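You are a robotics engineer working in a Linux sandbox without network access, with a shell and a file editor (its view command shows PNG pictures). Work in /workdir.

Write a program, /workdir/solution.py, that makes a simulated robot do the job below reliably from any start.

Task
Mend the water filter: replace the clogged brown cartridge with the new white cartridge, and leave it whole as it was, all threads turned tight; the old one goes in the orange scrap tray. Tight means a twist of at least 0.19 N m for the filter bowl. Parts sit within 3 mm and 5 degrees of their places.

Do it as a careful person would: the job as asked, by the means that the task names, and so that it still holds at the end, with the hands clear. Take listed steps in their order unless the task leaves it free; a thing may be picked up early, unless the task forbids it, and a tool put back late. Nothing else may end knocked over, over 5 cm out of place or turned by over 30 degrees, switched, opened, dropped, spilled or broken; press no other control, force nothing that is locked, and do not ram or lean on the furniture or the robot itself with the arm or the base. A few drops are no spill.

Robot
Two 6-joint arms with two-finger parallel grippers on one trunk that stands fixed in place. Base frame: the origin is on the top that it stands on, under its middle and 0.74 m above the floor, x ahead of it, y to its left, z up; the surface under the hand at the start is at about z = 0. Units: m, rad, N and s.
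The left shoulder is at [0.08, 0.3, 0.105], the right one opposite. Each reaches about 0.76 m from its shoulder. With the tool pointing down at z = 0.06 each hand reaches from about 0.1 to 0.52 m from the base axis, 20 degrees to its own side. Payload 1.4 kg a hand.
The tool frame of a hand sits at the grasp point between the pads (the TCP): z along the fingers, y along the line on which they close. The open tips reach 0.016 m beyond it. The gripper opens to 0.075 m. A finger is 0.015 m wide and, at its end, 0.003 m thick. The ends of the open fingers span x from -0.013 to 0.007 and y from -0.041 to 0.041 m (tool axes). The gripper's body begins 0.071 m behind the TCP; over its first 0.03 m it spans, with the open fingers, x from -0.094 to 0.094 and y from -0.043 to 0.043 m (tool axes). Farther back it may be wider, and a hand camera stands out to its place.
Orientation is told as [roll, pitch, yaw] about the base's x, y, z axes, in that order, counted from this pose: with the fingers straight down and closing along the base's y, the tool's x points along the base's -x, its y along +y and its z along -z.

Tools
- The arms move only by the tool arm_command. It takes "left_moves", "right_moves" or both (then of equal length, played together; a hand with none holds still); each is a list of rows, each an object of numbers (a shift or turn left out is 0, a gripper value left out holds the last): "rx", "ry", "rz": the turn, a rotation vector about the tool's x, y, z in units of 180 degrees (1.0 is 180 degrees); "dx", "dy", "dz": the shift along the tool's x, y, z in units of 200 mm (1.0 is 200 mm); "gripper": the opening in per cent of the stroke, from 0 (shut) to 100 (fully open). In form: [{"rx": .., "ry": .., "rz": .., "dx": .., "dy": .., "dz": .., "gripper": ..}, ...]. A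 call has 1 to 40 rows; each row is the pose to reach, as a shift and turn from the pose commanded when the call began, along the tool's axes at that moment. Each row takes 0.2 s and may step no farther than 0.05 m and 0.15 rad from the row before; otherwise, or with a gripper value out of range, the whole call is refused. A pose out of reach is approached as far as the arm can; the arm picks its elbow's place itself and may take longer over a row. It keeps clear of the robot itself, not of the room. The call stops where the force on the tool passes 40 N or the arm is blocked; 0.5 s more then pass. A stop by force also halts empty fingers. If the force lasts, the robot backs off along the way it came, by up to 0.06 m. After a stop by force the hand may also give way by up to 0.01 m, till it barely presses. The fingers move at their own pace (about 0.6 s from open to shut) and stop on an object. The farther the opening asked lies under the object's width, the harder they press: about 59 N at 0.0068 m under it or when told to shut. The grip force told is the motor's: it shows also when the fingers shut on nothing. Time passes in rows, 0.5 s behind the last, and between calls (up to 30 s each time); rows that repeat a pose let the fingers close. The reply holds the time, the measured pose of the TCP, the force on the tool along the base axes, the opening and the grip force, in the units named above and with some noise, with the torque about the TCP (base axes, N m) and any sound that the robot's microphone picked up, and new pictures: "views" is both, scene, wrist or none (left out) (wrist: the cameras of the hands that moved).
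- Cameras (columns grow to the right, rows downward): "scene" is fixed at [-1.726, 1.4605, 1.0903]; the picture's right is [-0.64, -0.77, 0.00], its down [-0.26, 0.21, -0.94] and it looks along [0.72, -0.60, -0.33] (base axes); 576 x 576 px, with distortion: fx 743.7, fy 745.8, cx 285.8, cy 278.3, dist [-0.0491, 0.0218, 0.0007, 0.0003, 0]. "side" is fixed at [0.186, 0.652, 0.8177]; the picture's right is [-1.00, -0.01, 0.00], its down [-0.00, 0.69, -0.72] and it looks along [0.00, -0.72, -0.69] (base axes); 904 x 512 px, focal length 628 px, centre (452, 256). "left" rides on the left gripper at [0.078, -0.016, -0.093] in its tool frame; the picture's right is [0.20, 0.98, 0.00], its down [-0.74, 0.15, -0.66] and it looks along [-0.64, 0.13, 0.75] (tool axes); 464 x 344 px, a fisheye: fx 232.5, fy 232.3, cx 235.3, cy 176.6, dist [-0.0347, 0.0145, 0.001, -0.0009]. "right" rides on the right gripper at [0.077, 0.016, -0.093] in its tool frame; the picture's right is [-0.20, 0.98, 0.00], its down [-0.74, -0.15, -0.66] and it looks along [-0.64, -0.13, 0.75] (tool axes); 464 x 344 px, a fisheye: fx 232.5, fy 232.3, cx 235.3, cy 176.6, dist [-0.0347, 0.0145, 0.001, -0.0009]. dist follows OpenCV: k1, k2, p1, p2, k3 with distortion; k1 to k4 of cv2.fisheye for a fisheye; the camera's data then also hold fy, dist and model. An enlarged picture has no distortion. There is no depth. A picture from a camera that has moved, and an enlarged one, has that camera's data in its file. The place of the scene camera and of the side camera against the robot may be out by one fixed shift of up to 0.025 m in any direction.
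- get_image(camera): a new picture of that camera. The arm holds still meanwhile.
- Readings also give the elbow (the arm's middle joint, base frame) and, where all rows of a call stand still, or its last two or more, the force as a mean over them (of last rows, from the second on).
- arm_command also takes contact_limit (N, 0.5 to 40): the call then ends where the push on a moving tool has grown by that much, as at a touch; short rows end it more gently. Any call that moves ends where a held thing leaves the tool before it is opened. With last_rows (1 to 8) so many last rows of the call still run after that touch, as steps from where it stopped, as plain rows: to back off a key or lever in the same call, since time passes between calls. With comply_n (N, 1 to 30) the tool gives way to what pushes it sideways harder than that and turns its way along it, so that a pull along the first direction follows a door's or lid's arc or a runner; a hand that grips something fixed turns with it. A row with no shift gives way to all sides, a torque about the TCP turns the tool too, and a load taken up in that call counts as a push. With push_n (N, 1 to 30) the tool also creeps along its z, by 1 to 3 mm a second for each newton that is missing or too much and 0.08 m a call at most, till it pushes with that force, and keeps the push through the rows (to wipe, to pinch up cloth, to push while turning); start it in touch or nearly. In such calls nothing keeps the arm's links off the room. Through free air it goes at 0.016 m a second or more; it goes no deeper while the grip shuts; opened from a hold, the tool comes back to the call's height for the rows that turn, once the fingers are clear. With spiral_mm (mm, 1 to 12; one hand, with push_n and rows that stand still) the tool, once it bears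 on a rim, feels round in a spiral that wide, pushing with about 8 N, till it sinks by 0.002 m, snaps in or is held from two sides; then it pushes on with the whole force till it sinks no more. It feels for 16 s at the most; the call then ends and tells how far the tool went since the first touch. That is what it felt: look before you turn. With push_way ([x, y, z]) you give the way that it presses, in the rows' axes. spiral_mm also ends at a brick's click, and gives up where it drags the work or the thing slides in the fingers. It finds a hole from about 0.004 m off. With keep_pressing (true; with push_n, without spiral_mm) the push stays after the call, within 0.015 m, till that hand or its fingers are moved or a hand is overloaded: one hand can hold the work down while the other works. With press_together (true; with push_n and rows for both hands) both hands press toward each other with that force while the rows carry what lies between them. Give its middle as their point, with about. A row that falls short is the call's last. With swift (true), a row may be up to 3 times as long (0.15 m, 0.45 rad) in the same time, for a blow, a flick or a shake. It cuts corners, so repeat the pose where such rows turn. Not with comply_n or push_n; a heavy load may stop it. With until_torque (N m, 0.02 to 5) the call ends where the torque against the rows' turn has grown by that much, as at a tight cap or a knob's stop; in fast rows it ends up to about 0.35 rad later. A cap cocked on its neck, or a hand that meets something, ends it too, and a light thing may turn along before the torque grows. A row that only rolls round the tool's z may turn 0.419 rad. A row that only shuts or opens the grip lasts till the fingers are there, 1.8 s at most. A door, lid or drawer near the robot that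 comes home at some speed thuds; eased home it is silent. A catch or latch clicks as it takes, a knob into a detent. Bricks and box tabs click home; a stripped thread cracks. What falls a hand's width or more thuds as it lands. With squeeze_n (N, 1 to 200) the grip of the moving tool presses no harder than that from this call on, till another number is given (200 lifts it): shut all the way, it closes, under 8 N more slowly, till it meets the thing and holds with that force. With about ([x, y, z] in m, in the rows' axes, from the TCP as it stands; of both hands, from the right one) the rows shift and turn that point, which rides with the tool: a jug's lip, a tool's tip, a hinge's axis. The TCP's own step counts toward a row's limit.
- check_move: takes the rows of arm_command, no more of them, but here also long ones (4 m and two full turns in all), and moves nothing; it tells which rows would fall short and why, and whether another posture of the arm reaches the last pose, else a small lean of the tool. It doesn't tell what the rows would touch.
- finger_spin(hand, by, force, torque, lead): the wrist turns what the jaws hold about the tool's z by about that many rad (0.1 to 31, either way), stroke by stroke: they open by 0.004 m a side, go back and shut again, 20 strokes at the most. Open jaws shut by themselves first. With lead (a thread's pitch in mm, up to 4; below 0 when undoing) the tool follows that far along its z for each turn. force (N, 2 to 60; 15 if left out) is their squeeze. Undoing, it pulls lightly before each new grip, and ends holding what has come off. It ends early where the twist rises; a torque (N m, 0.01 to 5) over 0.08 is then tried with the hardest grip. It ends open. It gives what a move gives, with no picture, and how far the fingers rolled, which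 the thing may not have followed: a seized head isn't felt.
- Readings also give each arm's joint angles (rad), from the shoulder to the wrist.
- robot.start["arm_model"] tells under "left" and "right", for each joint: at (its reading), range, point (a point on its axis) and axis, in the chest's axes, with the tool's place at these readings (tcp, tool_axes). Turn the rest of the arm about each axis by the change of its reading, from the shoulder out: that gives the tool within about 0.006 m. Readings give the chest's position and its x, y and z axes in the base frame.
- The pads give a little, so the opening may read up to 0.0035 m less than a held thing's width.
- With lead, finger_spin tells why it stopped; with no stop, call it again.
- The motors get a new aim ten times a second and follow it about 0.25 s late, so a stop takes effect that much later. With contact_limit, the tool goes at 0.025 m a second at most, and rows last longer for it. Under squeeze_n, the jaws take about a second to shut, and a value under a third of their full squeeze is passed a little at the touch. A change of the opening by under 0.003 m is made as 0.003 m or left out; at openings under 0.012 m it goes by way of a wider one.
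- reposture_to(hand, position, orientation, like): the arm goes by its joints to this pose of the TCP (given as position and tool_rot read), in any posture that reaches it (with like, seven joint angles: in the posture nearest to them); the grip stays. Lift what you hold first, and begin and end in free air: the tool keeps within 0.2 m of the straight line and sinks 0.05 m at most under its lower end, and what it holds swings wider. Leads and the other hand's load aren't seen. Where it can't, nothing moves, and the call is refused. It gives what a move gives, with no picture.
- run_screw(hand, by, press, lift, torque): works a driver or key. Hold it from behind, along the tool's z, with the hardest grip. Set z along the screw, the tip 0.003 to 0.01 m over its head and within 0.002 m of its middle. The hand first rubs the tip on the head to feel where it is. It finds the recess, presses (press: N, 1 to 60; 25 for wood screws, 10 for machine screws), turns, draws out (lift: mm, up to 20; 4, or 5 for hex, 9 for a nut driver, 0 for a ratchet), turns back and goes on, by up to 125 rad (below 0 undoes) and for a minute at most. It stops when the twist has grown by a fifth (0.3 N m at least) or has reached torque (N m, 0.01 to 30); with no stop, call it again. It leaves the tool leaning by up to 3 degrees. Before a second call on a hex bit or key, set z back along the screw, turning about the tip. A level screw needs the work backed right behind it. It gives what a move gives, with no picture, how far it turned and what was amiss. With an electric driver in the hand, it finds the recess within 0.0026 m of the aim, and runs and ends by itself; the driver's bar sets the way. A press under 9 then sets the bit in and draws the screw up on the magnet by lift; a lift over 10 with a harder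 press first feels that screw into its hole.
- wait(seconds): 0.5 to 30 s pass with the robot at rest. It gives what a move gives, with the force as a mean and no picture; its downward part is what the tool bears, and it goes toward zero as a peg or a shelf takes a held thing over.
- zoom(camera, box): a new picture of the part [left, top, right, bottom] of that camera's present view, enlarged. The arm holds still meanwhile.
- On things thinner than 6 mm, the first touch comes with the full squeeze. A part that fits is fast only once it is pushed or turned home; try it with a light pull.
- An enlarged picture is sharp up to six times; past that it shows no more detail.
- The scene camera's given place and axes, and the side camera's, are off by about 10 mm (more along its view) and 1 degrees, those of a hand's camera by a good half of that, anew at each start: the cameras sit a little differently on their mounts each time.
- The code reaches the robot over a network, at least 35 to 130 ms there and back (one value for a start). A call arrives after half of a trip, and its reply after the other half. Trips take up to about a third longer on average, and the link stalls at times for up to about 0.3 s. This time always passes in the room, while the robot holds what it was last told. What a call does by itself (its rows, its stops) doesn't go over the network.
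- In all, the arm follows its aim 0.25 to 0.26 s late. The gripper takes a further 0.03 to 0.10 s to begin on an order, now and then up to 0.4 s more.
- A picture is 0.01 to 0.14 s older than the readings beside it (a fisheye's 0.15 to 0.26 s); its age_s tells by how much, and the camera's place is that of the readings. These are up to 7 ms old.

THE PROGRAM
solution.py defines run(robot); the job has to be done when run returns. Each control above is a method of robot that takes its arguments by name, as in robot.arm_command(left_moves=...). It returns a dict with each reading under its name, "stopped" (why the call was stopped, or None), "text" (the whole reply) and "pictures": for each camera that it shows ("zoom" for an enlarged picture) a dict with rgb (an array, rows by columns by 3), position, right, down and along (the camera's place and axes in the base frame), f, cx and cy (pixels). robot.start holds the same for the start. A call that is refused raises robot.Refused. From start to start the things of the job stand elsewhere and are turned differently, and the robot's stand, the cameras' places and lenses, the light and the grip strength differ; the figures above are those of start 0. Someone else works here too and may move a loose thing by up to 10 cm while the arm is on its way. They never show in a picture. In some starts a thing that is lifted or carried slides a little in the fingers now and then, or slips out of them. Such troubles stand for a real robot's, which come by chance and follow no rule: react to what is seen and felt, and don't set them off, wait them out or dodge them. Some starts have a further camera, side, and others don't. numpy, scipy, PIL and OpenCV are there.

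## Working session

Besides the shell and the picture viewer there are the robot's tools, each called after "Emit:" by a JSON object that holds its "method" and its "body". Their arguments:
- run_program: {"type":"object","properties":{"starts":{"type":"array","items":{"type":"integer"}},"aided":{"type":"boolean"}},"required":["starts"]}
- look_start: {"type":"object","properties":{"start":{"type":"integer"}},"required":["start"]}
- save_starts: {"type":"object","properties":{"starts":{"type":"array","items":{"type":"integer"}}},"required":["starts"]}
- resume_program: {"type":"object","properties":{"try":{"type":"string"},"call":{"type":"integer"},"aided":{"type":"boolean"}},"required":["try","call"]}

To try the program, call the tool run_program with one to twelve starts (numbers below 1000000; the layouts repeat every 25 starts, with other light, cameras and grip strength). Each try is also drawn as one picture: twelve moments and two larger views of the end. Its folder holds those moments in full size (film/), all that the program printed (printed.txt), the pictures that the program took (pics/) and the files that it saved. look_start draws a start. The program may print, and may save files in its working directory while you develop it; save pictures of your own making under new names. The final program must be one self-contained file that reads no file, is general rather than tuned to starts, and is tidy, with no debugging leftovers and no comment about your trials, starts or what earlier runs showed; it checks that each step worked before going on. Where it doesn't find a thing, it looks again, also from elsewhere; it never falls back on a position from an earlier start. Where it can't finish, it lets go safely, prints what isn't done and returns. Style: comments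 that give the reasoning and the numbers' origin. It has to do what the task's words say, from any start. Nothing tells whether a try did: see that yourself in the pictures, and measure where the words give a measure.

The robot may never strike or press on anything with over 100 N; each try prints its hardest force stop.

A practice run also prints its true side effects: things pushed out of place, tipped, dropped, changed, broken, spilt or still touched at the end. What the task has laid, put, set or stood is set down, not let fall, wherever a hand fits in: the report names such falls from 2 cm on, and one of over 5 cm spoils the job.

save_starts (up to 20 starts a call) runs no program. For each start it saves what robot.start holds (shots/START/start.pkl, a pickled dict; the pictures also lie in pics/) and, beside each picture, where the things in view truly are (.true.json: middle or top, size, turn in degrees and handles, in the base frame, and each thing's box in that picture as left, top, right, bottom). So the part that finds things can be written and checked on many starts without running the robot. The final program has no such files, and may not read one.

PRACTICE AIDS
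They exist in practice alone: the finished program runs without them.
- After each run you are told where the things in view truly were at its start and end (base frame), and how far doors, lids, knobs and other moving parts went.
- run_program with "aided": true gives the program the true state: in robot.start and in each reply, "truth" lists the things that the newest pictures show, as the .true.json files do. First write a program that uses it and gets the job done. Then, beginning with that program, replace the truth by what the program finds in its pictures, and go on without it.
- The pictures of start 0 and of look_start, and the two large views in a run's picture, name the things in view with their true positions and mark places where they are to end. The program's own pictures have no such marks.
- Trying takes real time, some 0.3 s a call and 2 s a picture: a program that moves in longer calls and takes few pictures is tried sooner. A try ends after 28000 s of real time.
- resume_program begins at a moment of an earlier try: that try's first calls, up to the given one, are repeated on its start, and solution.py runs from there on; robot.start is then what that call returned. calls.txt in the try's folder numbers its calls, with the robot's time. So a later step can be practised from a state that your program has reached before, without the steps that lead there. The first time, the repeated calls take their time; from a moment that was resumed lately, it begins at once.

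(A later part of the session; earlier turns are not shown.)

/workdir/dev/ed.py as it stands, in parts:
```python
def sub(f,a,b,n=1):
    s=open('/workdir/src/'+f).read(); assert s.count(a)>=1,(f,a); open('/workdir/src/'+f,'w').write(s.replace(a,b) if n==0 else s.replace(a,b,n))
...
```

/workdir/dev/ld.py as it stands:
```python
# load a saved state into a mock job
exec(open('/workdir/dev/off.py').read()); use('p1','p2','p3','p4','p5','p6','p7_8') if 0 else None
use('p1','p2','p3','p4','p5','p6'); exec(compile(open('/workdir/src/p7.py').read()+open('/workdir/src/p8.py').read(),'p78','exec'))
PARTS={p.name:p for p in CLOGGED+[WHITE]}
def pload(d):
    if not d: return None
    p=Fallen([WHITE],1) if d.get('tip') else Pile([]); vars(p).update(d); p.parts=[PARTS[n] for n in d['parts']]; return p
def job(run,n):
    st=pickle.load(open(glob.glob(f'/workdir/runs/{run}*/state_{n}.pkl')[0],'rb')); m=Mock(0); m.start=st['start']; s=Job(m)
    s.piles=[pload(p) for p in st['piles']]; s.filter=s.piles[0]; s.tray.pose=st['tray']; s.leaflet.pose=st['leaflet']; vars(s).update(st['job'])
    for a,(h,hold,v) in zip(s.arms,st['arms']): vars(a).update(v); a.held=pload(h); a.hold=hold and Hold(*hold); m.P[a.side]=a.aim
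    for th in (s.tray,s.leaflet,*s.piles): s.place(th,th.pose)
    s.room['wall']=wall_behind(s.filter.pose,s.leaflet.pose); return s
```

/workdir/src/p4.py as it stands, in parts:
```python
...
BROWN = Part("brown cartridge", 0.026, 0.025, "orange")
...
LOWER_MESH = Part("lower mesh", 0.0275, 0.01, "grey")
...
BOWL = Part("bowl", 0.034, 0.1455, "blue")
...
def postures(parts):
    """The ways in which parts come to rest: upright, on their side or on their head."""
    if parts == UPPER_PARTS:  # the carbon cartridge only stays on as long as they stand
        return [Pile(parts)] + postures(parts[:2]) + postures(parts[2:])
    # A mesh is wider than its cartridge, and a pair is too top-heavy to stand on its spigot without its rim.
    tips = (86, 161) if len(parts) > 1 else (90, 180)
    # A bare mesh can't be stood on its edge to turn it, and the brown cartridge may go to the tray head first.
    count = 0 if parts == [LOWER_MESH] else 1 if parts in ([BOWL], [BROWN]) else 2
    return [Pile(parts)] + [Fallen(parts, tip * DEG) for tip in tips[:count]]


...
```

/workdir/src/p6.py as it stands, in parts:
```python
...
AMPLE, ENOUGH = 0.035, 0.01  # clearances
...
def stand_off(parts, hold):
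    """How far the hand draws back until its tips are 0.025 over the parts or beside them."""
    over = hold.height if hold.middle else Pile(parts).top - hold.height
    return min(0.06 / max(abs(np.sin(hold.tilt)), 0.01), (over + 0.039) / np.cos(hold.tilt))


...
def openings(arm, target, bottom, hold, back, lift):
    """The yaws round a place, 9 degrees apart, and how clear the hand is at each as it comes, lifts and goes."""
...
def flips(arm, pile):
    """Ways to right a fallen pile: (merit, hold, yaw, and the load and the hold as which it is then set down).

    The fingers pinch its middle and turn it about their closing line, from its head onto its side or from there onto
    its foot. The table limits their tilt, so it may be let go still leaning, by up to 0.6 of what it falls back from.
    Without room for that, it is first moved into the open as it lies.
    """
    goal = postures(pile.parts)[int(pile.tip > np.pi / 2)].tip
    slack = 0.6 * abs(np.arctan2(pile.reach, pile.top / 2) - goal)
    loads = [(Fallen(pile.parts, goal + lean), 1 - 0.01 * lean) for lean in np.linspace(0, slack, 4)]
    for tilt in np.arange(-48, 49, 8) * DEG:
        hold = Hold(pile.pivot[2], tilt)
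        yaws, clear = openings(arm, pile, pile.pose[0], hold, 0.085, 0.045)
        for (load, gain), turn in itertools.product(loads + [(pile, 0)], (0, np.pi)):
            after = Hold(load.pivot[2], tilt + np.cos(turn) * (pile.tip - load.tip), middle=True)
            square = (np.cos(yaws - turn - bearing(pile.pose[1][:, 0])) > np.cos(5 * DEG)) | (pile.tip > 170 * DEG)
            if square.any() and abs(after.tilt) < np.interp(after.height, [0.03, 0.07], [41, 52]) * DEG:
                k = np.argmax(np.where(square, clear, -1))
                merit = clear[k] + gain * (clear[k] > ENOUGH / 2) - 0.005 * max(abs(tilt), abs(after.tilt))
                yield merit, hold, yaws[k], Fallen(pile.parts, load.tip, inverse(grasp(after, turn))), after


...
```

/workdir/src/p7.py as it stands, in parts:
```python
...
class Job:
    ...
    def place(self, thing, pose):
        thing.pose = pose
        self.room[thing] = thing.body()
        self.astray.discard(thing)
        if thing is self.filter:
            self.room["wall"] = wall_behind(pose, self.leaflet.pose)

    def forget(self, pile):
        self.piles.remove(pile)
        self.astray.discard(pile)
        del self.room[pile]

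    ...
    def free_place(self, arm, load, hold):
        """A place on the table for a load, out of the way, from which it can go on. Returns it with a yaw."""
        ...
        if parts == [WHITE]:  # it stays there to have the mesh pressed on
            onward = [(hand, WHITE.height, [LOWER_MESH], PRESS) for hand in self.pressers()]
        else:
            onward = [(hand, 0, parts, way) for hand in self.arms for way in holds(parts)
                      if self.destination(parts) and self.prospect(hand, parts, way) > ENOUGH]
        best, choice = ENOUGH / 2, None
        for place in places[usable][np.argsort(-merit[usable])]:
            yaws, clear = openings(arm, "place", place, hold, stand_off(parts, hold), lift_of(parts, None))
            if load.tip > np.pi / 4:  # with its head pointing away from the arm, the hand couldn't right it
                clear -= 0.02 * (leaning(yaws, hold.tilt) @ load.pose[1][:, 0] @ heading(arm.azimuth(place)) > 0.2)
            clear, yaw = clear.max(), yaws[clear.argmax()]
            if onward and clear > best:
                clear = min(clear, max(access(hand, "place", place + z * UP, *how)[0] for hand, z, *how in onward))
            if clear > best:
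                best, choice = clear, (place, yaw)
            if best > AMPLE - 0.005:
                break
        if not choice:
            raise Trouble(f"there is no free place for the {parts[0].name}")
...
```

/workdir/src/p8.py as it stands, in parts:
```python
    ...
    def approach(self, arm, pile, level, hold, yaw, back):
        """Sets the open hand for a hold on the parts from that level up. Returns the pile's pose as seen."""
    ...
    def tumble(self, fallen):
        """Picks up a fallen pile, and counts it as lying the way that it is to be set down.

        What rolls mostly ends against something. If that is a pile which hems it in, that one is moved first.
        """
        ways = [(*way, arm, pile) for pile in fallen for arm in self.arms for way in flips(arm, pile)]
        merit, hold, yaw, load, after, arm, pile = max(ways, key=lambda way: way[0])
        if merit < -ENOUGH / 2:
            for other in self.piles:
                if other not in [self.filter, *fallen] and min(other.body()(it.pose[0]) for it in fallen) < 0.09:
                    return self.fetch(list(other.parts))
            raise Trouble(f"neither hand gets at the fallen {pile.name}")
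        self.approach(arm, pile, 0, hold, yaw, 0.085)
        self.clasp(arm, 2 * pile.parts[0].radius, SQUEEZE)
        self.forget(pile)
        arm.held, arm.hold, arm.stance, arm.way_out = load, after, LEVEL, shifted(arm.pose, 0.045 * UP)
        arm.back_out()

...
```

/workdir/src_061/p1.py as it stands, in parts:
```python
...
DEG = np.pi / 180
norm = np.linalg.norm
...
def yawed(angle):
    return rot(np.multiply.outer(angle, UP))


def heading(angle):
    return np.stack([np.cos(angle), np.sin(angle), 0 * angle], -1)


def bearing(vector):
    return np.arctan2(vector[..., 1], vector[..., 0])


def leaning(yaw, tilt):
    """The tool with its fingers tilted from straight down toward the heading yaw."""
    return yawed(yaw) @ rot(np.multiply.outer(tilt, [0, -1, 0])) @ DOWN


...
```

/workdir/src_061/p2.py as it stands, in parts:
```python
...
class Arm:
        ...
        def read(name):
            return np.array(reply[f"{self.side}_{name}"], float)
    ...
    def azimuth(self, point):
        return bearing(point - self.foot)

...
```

```bash
cd /workdir; cp -r src src_072; cat > /tmp/e.py <<'E'
exec(open('dev/ed.py').read())
sub('p7.py',"""            if load.tip > np.pi / 4:  # with its head pointing away from the arm, the hand couldn't right it
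                clear -= 0.02 * (leaning(yaws, hold.tilt) @ load.pose[1][:, 0] @ heading(arm.azimuth(place)) > 0.2)
""","""            if load.tip > np.pi / 4:  # the wrist rights it best with its head toward the arm
                clear -= 0.012 * (1 + leaning(yaws, hold.tilt) @ load.pose[1][:, 0] @ heading(arm.azimuth(place)))
""")
sub('p6.py',"""    Without room for that, it is first moved into the open as it lies.
""","""    Without room for that, it is first moved into the open as it lies, if possible with its head toward the wrist.
""")
sub('p6.py',"""                merit = clear[k] + gain * (clear[k] > ENOUGH / 2) - 0.005 * max(abs(tilt), abs(after.tilt))
""","""                merit = clear[k] + (gain + 0.005 * turn) * (clear[k] > ENOUGH / 2) - 0.005 * max(tilt, -after.tilt)
""")
sub('p6.py',"0.005 * max(tilt, -after.tilt)","0.005 * steepest")
sub('p6.py',"""                k = np.argmax(np.where(square, clear, -1))
""","""                k, steepest = np.argmax(np.where(square, clear, -1)), max(abs(tilt), abs(after.tilt))
""")
E
python3 /tmp/e.py; cat > dev/q71.py <<'E'
exec(open('/workdir/dev/ld.py').read())
for run,n in (('072_start417',1603),('072_start419',1819),('072_start419',1725)):
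    s=job(run,n); pile=[p for p in s.piles if p.tip][0]; parts=pile.parts; log=[]; t=time.time()
    for a in s.arms: a.failed=a.failed[:int(sys.argv[1])]
    for _ in range(5):
        m,hold,yaw,load,after,a=max([(*w,a) for a in s.arms for w in flips(a,pile)],key=lambda w:w[0])
        if m<-0.005: log.append('STUCK'); break
        s.forget(pile); log.append('%.3f %s%d>%d yaw %d tip%d'%(m,a.side[0],round(hold.tilt/DEG),after.tilt/DEG,yaw/DEG,round(load.tip/DEG)))
        try: place,yaw=s.free_place(a,load,after)
        except Trouble: log.append('NOPLACE'); pile=None; break
        ax=leaning(yaw,after.tilt)@load.pose[1]; pile=min(postures(parts),key=lambda q:abs(q.tip-load.tip)); s.piles.append(pile); s.place(pile,(place,yawed(bearing(ax[:,0]))))
        log.append('(%.2f %.2f %d)'%(*place[:2],bearing(ax[:,0])/DEG))
        if not pile.tip: log.append('ok'); break
    print(run,*log,'%.0fs'%(time.time()-t),sep=' | ')
E
time python3 dev/q71.py 3; time python3 dev/q64.py 16
```

```text
072_start417 | 0.038 l-8>-8 yaw 100 tip90 | (0.32 0.39 99) | 0.039 l-8>-8 yaw -80 tip90 | (0.32 0.39 99) | 0.039 l-8>-8 yaw -80 tip90 | (0.32 0.39 99) | 0.039 l-8>-8 yaw -80 tip90 | (0.32 0.39 99) | 0.039 l-8>-8 yaw -80 tip90 | (0.32 0.39 99) | 8s
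072_start419 | 0.038 r-8>-8 yaw -91 tip90 | (0.35 -0.31 -83) | 0.039 r-8>-8 yaw 96 tip90 | (0.35 -0.31 -83) | 0.039 r-8>-8 yaw 96 tip90 | (0.35 -0.31 -83) | 0.039 r-8>-8 yaw 96 tip90 | (0.35 -0.31 -83) | 0.039 r-8>-8 yaw 96 tip90 | (0.35 -0.31 -83) | 3s
072_start419 | 0.038 r-8>-8 yaw -103 tip90 | (0.35 -0.31 -83) | 0.039 r-8>-8 yaw 96 tip90 | (0.35 -0.31 -83) | 0.039 r-8>-8 yaw 96 tip90 | (0.35 -0.31 -83) | 0.039 r-8>-8 yaw 96 tip90 | (0.35 -0.31 -83) | 0.039 r-8>-8 yaw 96 tip90 | (0.35 -0.31 -83) | 3s
bowl | (0.29 0.14) | l8>8 tip90 | l-16>-16 tip90 | l-16>-16 tip90 | l-16>-16 tip90 | l-16>-16 tip90 | 6s
carb | (0.29 0.28) | l-24>-24 tip86 | l16>-35 tip34 | ok | 2s
resi | (0.41 0.36) | l24>-39 tip97 | l-16>-16 tip86 | l16>-35 tip35 | ok | 4s
whit | (0.49 0.19) | l40>-39 tip100 | l-16>-16 tip90 | l16>-35 tip39 | ok | 8s
bowl | (0.24 0.22) | l0>0 tip90 | l24>-50 tip15 | ok | 1s
carb | (0.41 0.39) | l40>-34 tip11 | ok | 0s
resi | (0.18 0.02) | r8>8 tip161 | r40>-35 tip86 | r-32>-32 tip86 | r-24>-24 tip86 | r16>-35 tip35 | ok | 8s
whit | (0.15 -0.73) | r40>-39 tip100 | r-16>-16 tip90 | r16>-35 tip39 | ok | 5s
bowl | (0.41 0.33) | l-16>-16 tip90 | l-16>-16 tip90 | l-16>-16 tip90 | l-16>-16 tip90 | l-16>-16 tip90 | 7s
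carb | (0.27 -0.65) | r40>-34 tip11 | ok | 0s
resi | (0.21 0.14) | l24>-39 tip97 | l-16>-16 tip86 | l16>-35 tip35 | ok | 4s
whit | (0.29 -0.62) | r40>-39 tip100 | r-16>-16 tip90 | r16>-35 tip39 | ok | 5s
bowl | (0.46 0.22) | l40>-50 tip0 | ok | 0s
carb | (0.24 -0.65) | r16>16 tip86 | r16>-35 tip34 | ok | 2s
resi | (0.15 0.11) | l32>-37 tip92 | l-16>35 tip35 | ok | 2s
whit | (0.24 0.25) | r40>-39 tip100 | r-16>-16 tip90 | r16>-35 tip39 | ok | 5s
real	0m14.572s
user	0m13.380s
sys	0m1.396s

real	1m2.250s
user	0m56.075s
sys	0m6.367s
```

```bash
cd /workdir; cat > dev/q72.py <<'E'
exec(open('/workdir/dev/ld.py').read())
s=job('072_start417',1603); pile=[p for p in s.piles if p.tip][0]; a=s.arms[0]
m,hold,yaw,load,after=max(flips(a,pile),key=lambda w:w[0]); s.forget(pile)
print(hold,after,load.pose, stand_off(load.parts,after))
for place in ([0.32,0.39,0],[0.4,0.3,0],[0.45,0.3,0],[0.36,0.3,0]):
    place=np.array(place); yaws,clear=openings(a,'place',place,after,stand_off(load.parts,after),0.045)
    print(place,np.round(clear*1000).astype(int)); print(np.round(leaning(yaws, after.tilt) @ load.pose[1][:, 0] @ heading(a.azimuth(place)),1))
    for h in range(0,360,30):
        p=postures([BOWL])[1]; s.piles.append(p); s.place(p,(place,yawed(h*DEG)))
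        w=[(*w,b) for b in s.arms for w in flips(b,p) if w[3].tip<1]; w=max(w,key=lambda w:w[0]); s.forget(p)
        print('   ',h,'%.3f %s %d>%d'%(w[0],w[5].side,w[1].tilt/DEG,w[4].tilt/DEG),end='')
    print()
E
python3 dev/q72.py; grep -n "def clearance" -A32 src/p3.py src/p5.py
```

```text
Hold(height=np.float64(0.03400000000000001), tilt=np.float64(-0.13962634015954636), middle=False) Hold(height=np.float64(0.03400000000000001), tilt=np.float64(-0.13962634015954636), middle=True) (array([-0.0032,  0.    ,  0.0437]), array([[ 0.9903, -0.    ,  0.1392],
       [-0.    , -1.    ,  0.    ],
       [ 0.1392, -0.    , -0.9903]])) 0.07371741279385913
[0.32 0.39 0.  ] [ 4 30 31 30 27 24 21 18 15 12 10  8  7  6  6  6  7  8 10 12 15 18 21 24 27 30 31 30  4]
[ 0.6  0.5  0.3  0.2 -0.  -0.2 -0.3 -0.5 -0.6 -0.7 -0.8 -0.9 -1.  -1.  -1.  -1.  -1.  -0.9 -0.8 -0.7 -0.6 -0.5 -0.3 -0.2  0.   0.2  0.3  0.5  0.6]
    0 -0.054 left -24>50    30 -0.057 left -24>50    60 -0.036 left -24>50    90 -0.011 left -24>50    120 1.028 left 24>-50    150 1.045 left 40>-50    180 1.044 left 32>-47    210 1.044 left 32>-47    240 1.045 left 40>-50    270 1.038 left 24>-50    300 -0.002 left -24>50    330 -0.028 left -24>50
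[0.4 0.3 0. ] [ -4  14   9   6   5   6   9   6   0  -4  -8 -12 -14 -16 -16 -16 -14 -12  -8  -4   0   6  11  16  22  27  31  22  -4]
[ 0.6  0.5  0.3  0.2 -0.  -0.2 -0.3 -0.5 -0.6 -0.7 -0.8 -0.9 -1.  -1.  -1.  -1.  -1.  -0.9 -0.8 -0.7 -0.6 -0.5 -0.3 -0.2 -0.   0.2  0.3  0.5  0.6]
    0 -0.104 left -24>50    30 -0.103 left -24>50    60 -0.042 left 24>-50    90 0.999 left -24>50    120 1.044 left 40>-50    150 1.045 left 40>-50    180 1.046 left 40>-50    210 1.045 left 40>-50    240 -0.009 left 24>-50    270 -0.049 left 24>-50    300 -0.042 left 24>-50    330 -0.103 left -24>50
[0.45 0.3  0.  ] [ -8  11   8   4   9   2  -6 -15 -24 -33 -43 -55 -69 -69 -69 -69 -69 -55 -43 -33 -24 -15  -6   2  10  17  24  18  -8]
[ 0.6  0.5  0.3  0.2 -0.  -0.2 -0.3 -0.5 -0.6 -0.7 -0.8 -0.9 -1.  -1.  -1.  -1.  -1.  -0.9 -0.8 -0.7 -0.6 -0.5 -0.3 -0.2 -0.   0.2  0.3  0.5  0.6]
    0 -0.098 left -24>50    30 -0.098 left -24>50    60 -0.058 left 24>-50    90 -0.012 left 24>-50    120 1.044 left 40>-50    150 1.045 left 40>-50    180 1.046 left 40>-50    210 1.044 left 40>-50    240 -0.029 left 24>-50    270 -0.040 left 24>-50    300 -0.058 left 24>-50    330 -0.098 left -24>50
[0.36 0.3  0.  ] [ 0 15 10  6  5  7 10 14 11  7  5  2  1  0  0  0  1  2  5  7 11 14 18 22 26 30 31 26  0]
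[ 0.6  0.5  0.3  0.2 -0.  -0.2 -0.3 -0.5 -0.6 -0.7 -0.8 -0.9 -1.  -1.  -1.  -1.  -1.  -0.9 -0.8 -0.7 -0.6 -0.5 -0.3 -0.2 -0.   0.2  0.3  0.5  0.6]
    0 -0.080 left -24>50    30 -0.066 left -24>50    60 -0.026 left -24>50    90 1.017 left 24>-50    120 1.044 left 40>-50    150 1.045 left 40>-50    180 1.046 left 40>-50    210 1.045 left 40>-50    240 1.016 left 24>-50    270 -0.029 left 24>-50    300 -0.040 left -24>50    330 -0.066 left -24>50
```

```bash
cd /workdir; cat > /tmp/e.py <<'E'
exec(open('dev/ed.py').read())
sub('p7.py',"""            if load.tip > np.pi / 4:  # the wrist rights it best with its head toward the arm
                clear -= 0.012 * (1 + leaning(yaws, hold.tilt) @ load.pose[1][:, 0] @ heading(arm.azimuth(place)))
""","""            if load.tip > np.pi / 4:  # the wrist can only right it if its head points within 60 degrees of the arm
                clear -= 0.025 * (leaning(yaws, hold.tilt) @ load.pose[1][:, 0] @ heading(arm.azimuth(place)) > -0.5)
""")
sub('p4.py',"""    # A mesh is wider than its cartridge, and a pair is too top-heavy to stand on its spigot without its rim.
    tips = (86, 161) if len(parts) > 1 else (90, 180)
    # A bare mesh can't be stood on its edge to turn it, and the brown cartridge may go to the tray head first.
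    count = 0 if parts == [LOWER_MESH] else 1 if parts in ([BOWL], [BROWN]) else 2
""","""    # A mesh is wider than its cartridge. Head down, a pair stands on its spigot alone or leans on its rim as well.
    tips = (86, 161, 180) if len(parts) > 1 else (90, 180)
    # A bare mesh can't be stood on its edge to turn it, and the brown cartridge may go to the tray head first.
    count = 0 if parts == [LOWER_MESH] else 1 if parts in ([BOWL], [BROWN]) else 3
""")
E
python3 /tmp/e.py; (python3 dev/q71.py 3 > /tmp/a.txt 2>&1 &  python3 dev/q64.py 16 > /tmp/b.txt 2>&1; wait); cat /tmp/a.txt /tmp/b.txt; sed -n 105,175p src/p7.py; nproc
```

```text
072_start417 | 0.038 l-8>-8 yaw 100 tip90 | (0.27 0.36 142) | 1.043 l32>-47 yaw -37 tip10 | (0.35 0.33 -47) | ok | 2s
072_start419 | 0.038 r-8>-8 yaw -91 tip90 | (0.27 -0.26 138) | 1.042 r24>-50 yaw -41 tip15 | (0.35 -0.26 62) | ok | 1s
072_start419 | 0.038 r-8>-8 yaw -103 tip90 | (0.27 -0.26 138) | 1.042 r24>-50 yaw -41 tip15 | (0.35 -0.26 62) | ok | 1s
bowl | (0.29 0.14) | l8>8 tip90 | l8>8 tip90 | l8>8 tip90 | l8>8 tip90 | l8>8 tip90 | 7s
carb | (0.29 0.28) | l-24>-24 tip86 | l16>-35 tip34 | ok | 2s
resi | (0.41 0.36) | l24>-39 tip97 | l-16>35 tip35 | ok | 2s
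whit | (0.49 0.19) | l40>-39 tip100 | l-16>-16 tip90 | l16>-35 tip39 | ok | 7s
bowl | (0.24 0.22) | l0>0 tip90 | l24>-50 tip15 | ok | 1s
carb | (0.41 0.39) | l40>-34 tip11 | ok | 0s
resi | (0.18 0.02) | r8>8 tip161 | r40>-35 tip86 | r-16>-16 tip86 | r32>-30 tip23 | ok | 5s
whit | (0.15 -0.73) | r40>-39 tip100 | r-16>-16 tip90 | r40>-37 tip13 | ok | 7s
bowl | (0.41 0.33) | l-16>-16 tip90 | l24>-50 tip15 | ok | 2s
carb | (0.27 -0.65) | r40>-34 tip11 | ok | 0s
resi | (0.21 0.14) | l24>-39 tip97 | l-16>35 tip35 | ok | 2s
whit | (0.29 -0.62) | r40>-39 tip100 | r-16>-16 tip90 | r40>-37 tip13 | ok | 7s
bowl | (0.46 0.22) | l40>-50 tip0 | ok | 0s
carb | (0.24 -0.65) | r16>16 tip86 | l40>-34 tip11 | ok | 2s
resi | (0.15 0.11) | l32>-37 tip92 | l-8>-8 tip86 | l32>-30 tip23 | ok | 4s
whit | (0.24 0.25) | r40>-39 tip100 | r-16>-16 tip90 | r40>-37 tip13 | ok | 7s
            except Blocked:
                continue
            yield self.look(arm)
        self.rest(arm)

    def seek(self, thing):
        """Looks from high up, with each hand that is free to roll, for a thing that has been moved or has fallen."""
        views, cells = [], (norm(GRID - thing.pose[0], axis=-1) < 0.4) & (self.brink(GRID) > -0.02)
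        for known in (self.tray, *self.piles):
            if known not in self.astray and not known.tip:  # parts that fell together may lie together
                cells &= known.body()(GRID + 0.01 * UP) > 0.018
        for looks in (FIRST_LOOKS, FURTHER_LOOKS):
            for arm in self.arms:
                if not arm.other.held:
                    self.rest(arm.other)
                if not arm.held or arm.held.parts == [LOWER_MESH]:
                    views += self.tour(arm, looks)
            for _ in range(2):  # from afar, another part or the leaflet's print can pass for it
                guesses = [thing] if thing is self.tray else postures(thing.parts)
                found, pose, _ = max(((it, *place_in(views, it, cells)) for it in guesses), key=lambda hit: hit[2])
                if not pose:
                    break
                if thing is self.tray:
                    return self.place(thing, pose)
                if self.examine(thing, found, pose, cells):
                    return
                cells &= norm(GRID - pose[0], axis=-1) > 0.04
        if thing.parts != [BROWN]:
            raise Trouble(f"the {thing.name} is nowhere to be seen")
        # Its colour hides it in the tray. Wherever it is, the filter can be mended without it.
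        self.forget(thing)
        self.vanished += thing.parts

    def examine(self, pile, found, pose, cells):
        """Checks from close by what was found of a pile, and how it landed. If it is there, notes it and returns True.

        Where no hand gets a look in, only a pile that stands is worth a try.
        """
        found.pose = pose
        self.room[pile] = found.body()
        try:
            arm, goal = vantage(self.arms, pile, pose[0])
            arm.travel(goal)
            view, near = self.look(arm, pile), cells & (norm(GRID - pose[0], axis=-1) < 0.08)
            sights = [(sight.match, guess, levelled(view, sight.pose))
                      for guess in postures(pile.parts) for _, sight in search(view, guess, near)]
        except Blocked:
            sights = [] if found.tip else [(0, found, pose)]
        if sights:
            _, found, pose = max(sights, key=lambda sight: sight[0])
            self.forget(pile)
            self.piles.append(found)
            self.place(found, pose)
            if found.parts != pile.parts:
                self.mislay(Pile(part for part in pile.parts if part not in found.parts), pose[0])
        return bool(sights)

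    def find(self, arm, thing, leeway=0.025):
        """The first close look at a thing: its pose as this arm's readings have it here.

        The plan holds if the thing is within the leeway. That grows with each new plan,
        since the two arms may disagree for good, by up to 0.05.
        """
        view = self.look(arm, thing)
        if arm.held:
            self.measure_load(view)
        sight = first_sight(view, thing)
        if sight.match < thing.least_match:
            found = search(view, thing, norm(GRID - thing.pose[0], axis=-1) < 0.16)
            if not found and thing is self.filter:  # it is bolted down, so it takes another view
                raise Trouble("the filter can't be made out")
2
```

```bash
cd /workdir; cat > /tmp/e.py <<'E'
exec(open('dev/ed.py').read())
sub('p8.py',"""        self.approach(arm, pile, 0, hold, yaw, 0.085)
""","""        if load.tip == pile.tip:  # it can't be righted here, so it mustn't come back here
            self.places = self.places[norm((self.places - pile.pose[0])[:, :2], axis=1) > 0.04]
        self.approach(arm, pile, 0, hold, yaw, 0.085)
""")
E
python3 /tmp/e.py; ./b.sh p1.py p2.py p3.py p4.py p5.py p6.py p7.py p8.py; python3 -m py_compile solution.py && python3 -m pyflakes solution.py; awk 'length>120' solution.py | wc -l; diff final_061.py solution.py; md5sum solution.py
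```

```text
0
561a562,575
> class Laid:
>     """A shape that has been shifted and turned."""
> 
>     def __init__(self, shape, pose):
>         self.shape, (self.p, self.R) = shape, pose
> 
>     def edges(self, eye, step):
>         points, tangents = self.shape.edges((eye - self.p) @ self.R, step)
>         return self.p + points @ self.R.T, tangents @ self.R.T
> 
>     def hides(self, points, eye):
>         return self.shape.hides((points - self.p) @ self.R, (eye - self.p) @ self.R)
> 
> 
742c756
< RESIN = Part("resin cartridge", 0.026, 0.025, "orange")
---
> RESIN = Part("resin cartridge", 0.026, 0.025, "yellow")
755a770,771
> LID = Shape([(0.034, 0.1228, BOWL_CAP - 0.002), (0.017, BOWL_CAP, BOWL.height)],  # the bowl's cap and knob
>             [(0.034, 0.1228), (0.0315, BOWL_CAP), (0.0176, BOWL.height)], [(0.0176, BOWL_CAP, BOWL.height)])
764,766c780
<         return Shape([(0.0335, 0, 0.012), (0.034, 0.1228, BOWL_CAP - 0.002), (0.017, BOWL_CAP, part.height)],
<                      [(0.0306, 0.0117), (0.034, 0.1228), (0.0315, BOWL_CAP), (0.0176, part.height)],
<                      [(0.0333, 0.012, 0.1228), (0.0176, BOWL_CAP, part.height)])
---
>         return Shape([(0.0335, 0, 0.012)], [(0.0306, 0.0117)], [(0.0333, 0.012, 0.1228)]) + LID
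777c791
<     step = 0.003
---
>     step, tip = 0.003, 0
797a812,817
>     def tipped(self, tip):
>         """Its pose at rest when tipped toward x, from the point of the table under its middle."""
>         half, R = self.top / 2, rot([0, tip, 0])
>         rims = (self.parts[0].radius, -half), (self.parts[-1].radius, half), (0.006, half + SPIGOT)
>         return max(radius * np.sin(tip) - z * np.cos(tip) for radius, z in rims) * UP - half * R[:, 2], R
> 
838a859,904
> class Fallen(Pile):
>     """A pile that has tipped over toward its own x axis. Its pose is on the table, under its middle."""
>     turns = np.arange(0, 360, 20) * DEG
>     pivot = property(lambda self: self.lie[0] + self.top / 2 * self.lie[1][:, 2])
> 
>     def __init__(self, parts, tip, pose=None):
>         super().__init__(parts, pose)
>         self.tip, self.lie = tip, Pile(parts).tipped(tip)
> 
>     def shape(self):
>         if BOWL in self.parts:  # the flanks of its tube blur into the wood
>             return Laid(drum(0.0335, 0, 0.012) + LID, self.lie)
>         return Laid(super().shape() + Shape(rings=[(0.009, 0)]), self.lie)  # with the socket
> 
>     def pattern(self):
>         def crest(radius, z):
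>             return circle(radius, z, 18)[7:12]
> 
>         if BOWL in self.parts:  # its knob, its collar and its tinted tube
>             spots = [("blue", circle(0.008, 0.136, 4)), ("blue", crest(0.0335, 0.006)), ("grey", crest(0.03, 0.06))]
>         elif self.tip > np.pi / 2:
>             spots = [(self.parts[0].colour, circle(0.018, 0))]
>         else:
>             spots = [(part.colour, crest(part.radius, self.level(part) + part.height / 2)) for part in self.parts]
>         spots = [(colour, (self.lie[0] + points @ self.lie[1].T).round(3)) for colour, points in spots]
>         spots.append(("wood", border(self.top / 2 + 0.03, 0.05, 0.014)))
>         return [(*spot, 1 / len(spots)) for spot in spots]
> 
>     def body(self):
>         return block(self.pose, max(self.top / 2 + SPIGOT, self.reach), self.reach, 2 * self.pivot[2])
> 
>     def balls(self):
>         return Pile(self.parts, compose(self.pose, self.lie)).balls()
> 
> 
> def postures(parts):
>     """The ways in which parts come to rest: upright, on their side or on their head."""
>     if parts == UPPER_PARTS:  # the carbon cartridge only stays on as long as they stand
>         return [Pile(parts)] + postures(parts[:2]) + postures(parts[2:])
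>     # A mesh is wider than its cartridge. Head down, a pair stands on its spigot alone or leans on its rim as well.
>     tips = (86, 161, 180) if len(parts) > 1 else (90, 180)
>     # A bare mesh can't be stood on its edge to turn it, and the brown cartridge may go to the tray head first.
>     count = 0 if parts == [LOWER_MESH] else 1 if parts in ([BOWL], [BROWN]) else 3
>     return [Pile(parts)] + [Fallen(parts, tip * DEG) for tip in tips[:count]]
> 
> 
849c915
<     name, parts, pose, step, least_match = "scrap tray", (), None, 0.003, 0.7
---
>     name, parts, pose, tip, step, least_match = "scrap tray", (), None, 0, 0.003, 0.7
866c932
<     name, pose, step, least_match = "leaflet", None, 0.008, 0.75
---
>     name, pose, tip, step, least_match = "leaflet", None, 0, 0.008, 0.75
922a989
>             "yellow": np.minimum(ramp(redness + 0.15 * blueness, -0.03, -0.08), ramp(blueness, 0.1, -0.1)),
951c1018,1019
< def peaks(score, turns, count):
---
> def peaks(score, turns):
>     """The two best poses at which the colours fit well enough."""
953c1021
<     for _ in range(count):
---
>     for _ in range(2):
955c1023,1024
<         yield float(score[k, i, j]), (GRID[i, j], yawed(turns[k]))
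---
>         if score[k, i, j] >= 0.35:
>             yield float(score[k, i, j]), (GRID[i, j], yawed(turns[k]))
967a1037,1038
>     # Colours only hint at which way a pile fell, so for that each sixth of the circle is tried.
>     sectors, shift, turn = (6, 0.008, 0.3) if thing.tip else (1, 2.2 * thing.step, 0.06)
969,971c1040
<     for colour_fit, pose in peaks(score, thing.turns, 2):
<         if colour_fit < 0.35:
<             break
---
>     for colour_fit, pose in itertools.chain(*map(peaks, np.split(score, sectors), np.split(thing.turns, sectors))):
978c1047
<                             likely([2.2 * thing.step, 2.2 * thing.step, 0.002], [0.005, 0.005, 0.06])])
---
>                             likely([shift, shift, 0.002], [0.005, 0.005, turn])])
986c1055
<     """The place on which most of the views agree, or None. Single views are up to 0.04 out."""
---
>     """The place on which most of the views agree, or None, and their weight. Single views are up to 0.04 out."""
989c1058
<         return None
---
>         return None, 0.0
995c1064,1065
<     return weights @ places / weights.sum(), yawed(np.angle(weights @ np.exp(1j * fold * yaws)) / fold)
---
>     yaw = np.angle(weights @ np.exp(1j * fold * yaws)) / fold
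>     return (weights @ places / weights.sum(), yawed(yaw)), weights.sum()
1001c1071,1072
< Hold = namedtuple("Hold", "height tilt")
---
> # A fallen pile is pinched in its middle, so whichever way it is turned, it rises as far over the fingers.
> Hold = namedtuple("Hold", "height tilt middle", defaults=[False])
1035c1106,1107
<     return min(0.06 / max(np.sin(hold.tilt), 0.01), (Pile(parts).top - hold.height + 0.039) / np.cos(hold.tilt))
---
>     over = hold.height if hold.middle else Pile(parts).top - hold.height
>     return min(0.06 / max(abs(np.sin(hold.tilt)), 0.01), (over + 0.039) / np.cos(hold.tilt))
1067a1140,1176
> def vantage(arms, pile, place):
>     """The arm and the pose for a close look at a pile, past its neighbours. At a tilt of -25 the camera is over it."""
>     yaws, tilts = np.array(list(itertools.product(range(0, 360, 15), range(-25, 30, 10)))).T * DEG
>     p, R = backed(shifted(grasp(Hold(0.04, tilts), yaws), place), 0.09)
>     clear = []
>     for arm in arms:
>         ray = np.linspace(compose((p, R), arm.camera)[0], place + 0.06 * UP, 5)
>         in_view = np.min([body(ray).min(0) for key, body in arm.room.items() if key is not pile], 0) + 0.005
>         clear.append(np.minimum(arm.clearance(p, R), in_view).clip(-1, -1 if arm.held else AMPLE))
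>     i, k = np.unravel_index(np.argmax(clear - 0.01 * tilts), np.shape(clear))
>     if clear[i][k] < ENOUGH:
>         raise Blocked("no hand gets a close look")
>     return arms[i], (p[k], R[k])
> 
> 
> def flips(arm, pile):
>     """Ways to right a fallen pile: (merit, hold, yaw, and the load and the hold as which it is then set down).
> 
>     The fingers pinch its middle and turn it about their closing line, from its head onto its side or from there onto
>     its foot. The table limits their tilt, so it may be let go still leaning, by up to 0.6 of what it falls back from.
>     Without room for that, it is first moved into the open as it lies, if possible with its head toward the wrist.
>     """
>     goal = postures(pile.parts)[int(pile.tip > np.pi / 2)].tip
>     slack = 0.6 * abs(np.arctan2(pile.reach, pile.top / 2) - goal)
>     loads = [(Fallen(pile.parts, goal + lean), 1 - 0.01 * lean) for lean in np.linspace(0, slack, 4)]
>     for tilt in np.arange(-48, 49, 8) * DEG:
>         hold = Hold(pile.pivot[2], tilt)
>         yaws, clear = openings(arm, pile, pile.pose[0], hold, 0.085, 0.045)
>         for (load, gain), turn in itertools.product(loads + [(pile, 0)], (0, np.pi)):
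>             after = Hold(load.pivot[2], tilt + np.cos(turn) * (pile.tip - load.tip), middle=True)
>             square = (np.cos(yaws - turn - bearing(pile.pose[1][:, 0])) > np.cos(5 * DEG)) | (pile.tip > 170 * DEG)
>             if square.any() and abs(after.tilt) < np.interp(after.height, [0.03, 0.07], [41, 52]) * DEG:
>                 k, steepest = np.argmax(np.where(square, clear, -1)), max(abs(tilt), abs(after.tilt))
>                 merit = clear[k] + (gain + 0.005 * turn) * (clear[k] > ENOUGH / 2) - 0.005 * steepest
>                 yield merit, hold, yaws[k], Fallen(pile.parts, load.tip, inverse(grasp(after, turn))), after
> 
> 
1160a1270,1276
>     def brink(self, X):
>         """How far points lie within the table's open edges, with 0.02 to 0.04 to spare: a floor can look like wood.
> 
>         The table is 1.4 long, with the filter halfway along it, and 0.7 deep.
>         """
>         return 0.66 - np.maximum(abs((X - self.filter.pose[0]) @ self.filter.pose[1][:, 0]), self.room["wall"](X))
> 
1183c1299
<                 thing.pose = place_in(views, thing)
---
>                 thing.pose = place_in(views, thing)[0]
1205c1321
<         cells = norm(GRID - thing.pose[0], axis=-1) < 0.4
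---
>         views, cells = [], (norm(GRID - thing.pose[0], axis=-1) < 0.4) & (self.brink(GRID) > -0.02)
1207c1323
<             if known not in self.astray:
---
>             if known not in self.astray and not known.tip:  # parts that fell together may lie together
1209,1220c1325,1340
<         for looks, arm in itertools.product((FIRST_LOOKS, FURTHER_LOOKS), self.arms):
<             if arm.held and arm.held.parts != [LOWER_MESH]:
<                 continue
<             if not arm.other.held:
<                 self.rest(arm.other)
<             views = list(self.tour(arm, looks))
<             if thing.parts == UPPER_PARTS and place_in(views, Pile(UPPER_PARTS[:2]), cells):  # the fall parted them
<                 self.mislay(Pile(thing.parts[2:]), thing.pose[0])
<                 del thing.parts[2:]
<             pose = place_in(views, thing, cells)
<             if pose:
<                 return self.place(thing, pose)
---
>         for looks in (FIRST_LOOKS, FURTHER_LOOKS):
>             for arm in self.arms:
>                 if not arm.other.held:
>                     self.rest(arm.other)
>                 if not arm.held or arm.held.parts == [LOWER_MESH]:
>                     views += self.tour(arm, looks)
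>             for _ in range(2):  # from afar, another part or the leaflet's print can pass for it
>                 guesses = [thing] if thing is self.tray else postures(thing.parts)
>                 found, pose, _ = max(((it, *place_in(views, it, cells)) for it in guesses), key=lambda hit: hit[2])
>                 if not pose:
>                     break
>                 if thing is self.tray:
>                     return self.place(thing, pose)
>                 if self.examine(thing, found, pose, cells):
>                     return
>                 cells &= norm(GRID - pose[0], axis=-1) > 0.04
1226a1347,1370
>     def examine(self, pile, found, pose, cells):
>         """Checks from close by what was found of a pile, and how it landed. If it is there, notes it and returns True.
> 
>         Where no hand gets a look in, only a pile that stands is worth a try.
>         """
>         found.pose = pose
>         self.room[pile] = found.body()
>         try:
>             arm, goal = vantage(self.arms, pile, pose[0])
>             arm.travel(goal)
>             view, near = self.look(arm, pile), cells & (norm(GRID - pose[0], axis=-1) < 0.08)
>             sights = [(sight.match, guess, levelled(view, sight.pose))
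>                       for guess in postures(pile.parts) for _, sight in search(view, guess, near)]
>         except Blocked:
>             sights = [] if found.tip else [(0, found, pose)]
>         if sights:
>             _, found, pose = max(sights, key=lambda sight: sight[0])
>             self.forget(pile)
>             self.piles.append(found)
>             self.place(found, pose)
>             if found.parts != pile.parts:
>                 self.mislay(Pile(part for part in pile.parts if part not in found.parts), pose[0])
>         return bool(sights)
> 
1245c1389
<         planned = thing.pose[0]
---
>         planned = thing.pose
1247,1248c1391,1395
<         if norm(thing.pose[0] - planned) > leeway + 0.01 * self.replans:
<             raise Moved(f"the {thing.name} stands {norm(thing.pose[0] - planned):.3f} m from where it was seen")
---
>         moved, turned = norm(thing.pose[0] - planned[0]), norm(rotvec(thing.pose[1] @ planned[1].T))
>         if moved > leeway + 0.01 * self.replans:
>             raise Moved(f"the {thing.name} stands {moved:.3f} m from where it was seen")
>         if turned * np.sin(thing.tip) > (7 + 3 * self.replans) * DEG:
>             raise Moved(f"the {thing.name} lies {turned / DEG:.0f} degrees off the way it was seen")
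1265,1266c1412,1413
<             up = held.level(parts[0]) - slid
<             return view.fit(Pile(parts).shape(), compose(view.tool, raised(held.pose, up)),
---
>             up, shape = held.level(parts[0]) - slid, (held if parts == held.parts else Pile(parts)).shape()
>             return view.fit(shape, compose(view.tool, raised(held.pose, up)),
1317c1464
<             return self.pile_of(WHITE)
---
>             return None if self.pile_of(WHITE).tip else self.pile_of(WHITE)
1330,1332c1477,1479
<     def free_place(self, arm, parts, hold):
<         """A place on the table for parts, out of the way, from which they can go on. Returns it with a yaw."""
<         places = self.places * [1, 1, 0]
---
>     def free_place(self, arm, load, hold):
>         """A place on the table for a load, out of the way, from which it can go on. Returns it with a yaw."""
>         parts, places = load.parts, self.places * [1, 1, 0]
1334c1481
<         space = np.min([self.places[:, 2]] + [body(places + 0.005 * UP) for body in bodies], 0)
---
>         space = np.min([self.places[:, 2], self.brink(places)] + [body(places + 0.005 * UP) for body in bodies], 0)
1339c1486,1487
<         usable = (space > Pile(parts).reach + 0.022) & (norm(places - arm.foot, axis=1) < 0.6)
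---
>         span = max(load.reach, load.top / 2 * np.sin(load.tip))
>         usable = (space > span + 0.022) & (norm(places - arm.foot, axis=1) < 0.6)
1347c1495,1498
<             clear, yaw = access(arm, "place", place, parts, hold)
---
>             yaws, clear = openings(arm, "place", place, hold, stand_off(parts, hold), lift_of(parts, None))
>             if load.tip > np.pi / 4:  # the wrist can only right it if its head points within 60 degrees of the arm
>                 clear -= 0.025 * (leaning(yaws, hold.tilt) @ load.pose[1][:, 0] @ heading(arm.azimuth(place)) > -0.5)
>             clear, yaw = clear.max(), yaws[clear.argmax()]
1362a1514,1516
>         fallen = [pile for pile in self.piles if pile.tip]
>         if fallen:
>             return self.tumble(fallen)
1385,1386c1539,1540
<         regrip = (self.failures > 1 or arm.slide() > 0.015) and target is not self.tray
<         if not target or regrip or self.prospect(arm, parts, hold) < ENOUGH / 2:
---
>         regrip = (self.failures > 1 or arm.slide() > 0.015 or hold.tilt < 0) and target is not self.tray
>         if not target or regrip or isinstance(arm.held, Fallen) or self.prospect(arm, parts, hold) < ENOUGH / 2:
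1485a1640,1659
>     def tumble(self, fallen):
>         """Picks up a fallen pile, and counts it as lying the way that it is to be set down.
> 
>         What rolls mostly ends against something. If that is a pile which hems it in, that one is moved first.
>         """
>         ways = [(*way, arm, pile) for pile in fallen for arm in self.arms for way in flips(arm, pile)]
>         merit, hold, yaw, load, after, arm, pile = max(ways, key=lambda way: way[0])
>         if merit < -ENOUGH / 2:
>             for other in self.piles:
>                 if other not in [self.filter, *fallen] and min(other.body()(it.pose[0]) for it in fallen) < 0.09:
>                     return self.fetch(list(other.parts))
>             raise Trouble(f"neither hand gets at the fallen {pile.name}")
>         if load.tip == pile.tip:  # it can't be righted here, so it mustn't come back here
>             self.places = self.places[norm((self.places - pile.pose[0])[:, :2], axis=1) > 0.04]
>         self.approach(arm, pile, 0, hold, yaw, 0.085)
>         self.clasp(arm, 2 * pile.parts[0].radius, SQUEEZE)
>         self.forget(pile)
>         arm.held, arm.hold, arm.stance, arm.way_out = load, after, LEVEL, shifted(arm.pose, 0.045 * UP)
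>         arm.back_out()
> 
1531c1705
<         place, yaw = self.free_place(arm, pile.parts, arm.hold)
---
>         place, yaw = self.free_place(arm, pile, arm.hold)
1538c1712
<         foot = compose(arm.pose, arm.underside())[0]
---
>         foot, axes = compose(arm.pose, arm.underside())
1543a1718
>         pile = min(postures(pile.parts), key=lambda settled: abs(settled.tip - arm.held.tip))
1546c1721
<         self.place(pile, (foot * [1, 1, 0], LEVEL))
---
>         self.place(pile, (foot * [1, 1, 0], yawed(bearing(axes[:, 0]))))
4f223910abeabfa3c5314ede32d4fae0  solution.py
python3.13: No module named pyflakes
```

```bash
cd /workdir; cp solution.py final_073.py; cp -r src src_073; cat dev/all.sh
```

```text
cd /workdir; ./b.sh p1.py p2.py p3.py p4.py p5.py p6.py p7.py p8.py; a=${1:-0}; (python3 dev/m1.py $(seq $a $((a+12))) > /tmp/a.txt 2>&1 &  python3 dev/m1.py $(seq $((a+13)) $((a+24))) > /tmp/b.txt 2>&1; wait); cat /tmp/a.txt /tmp/b.txt | sed 's/ take//g; s/aside//g' | cut -c1-320
```

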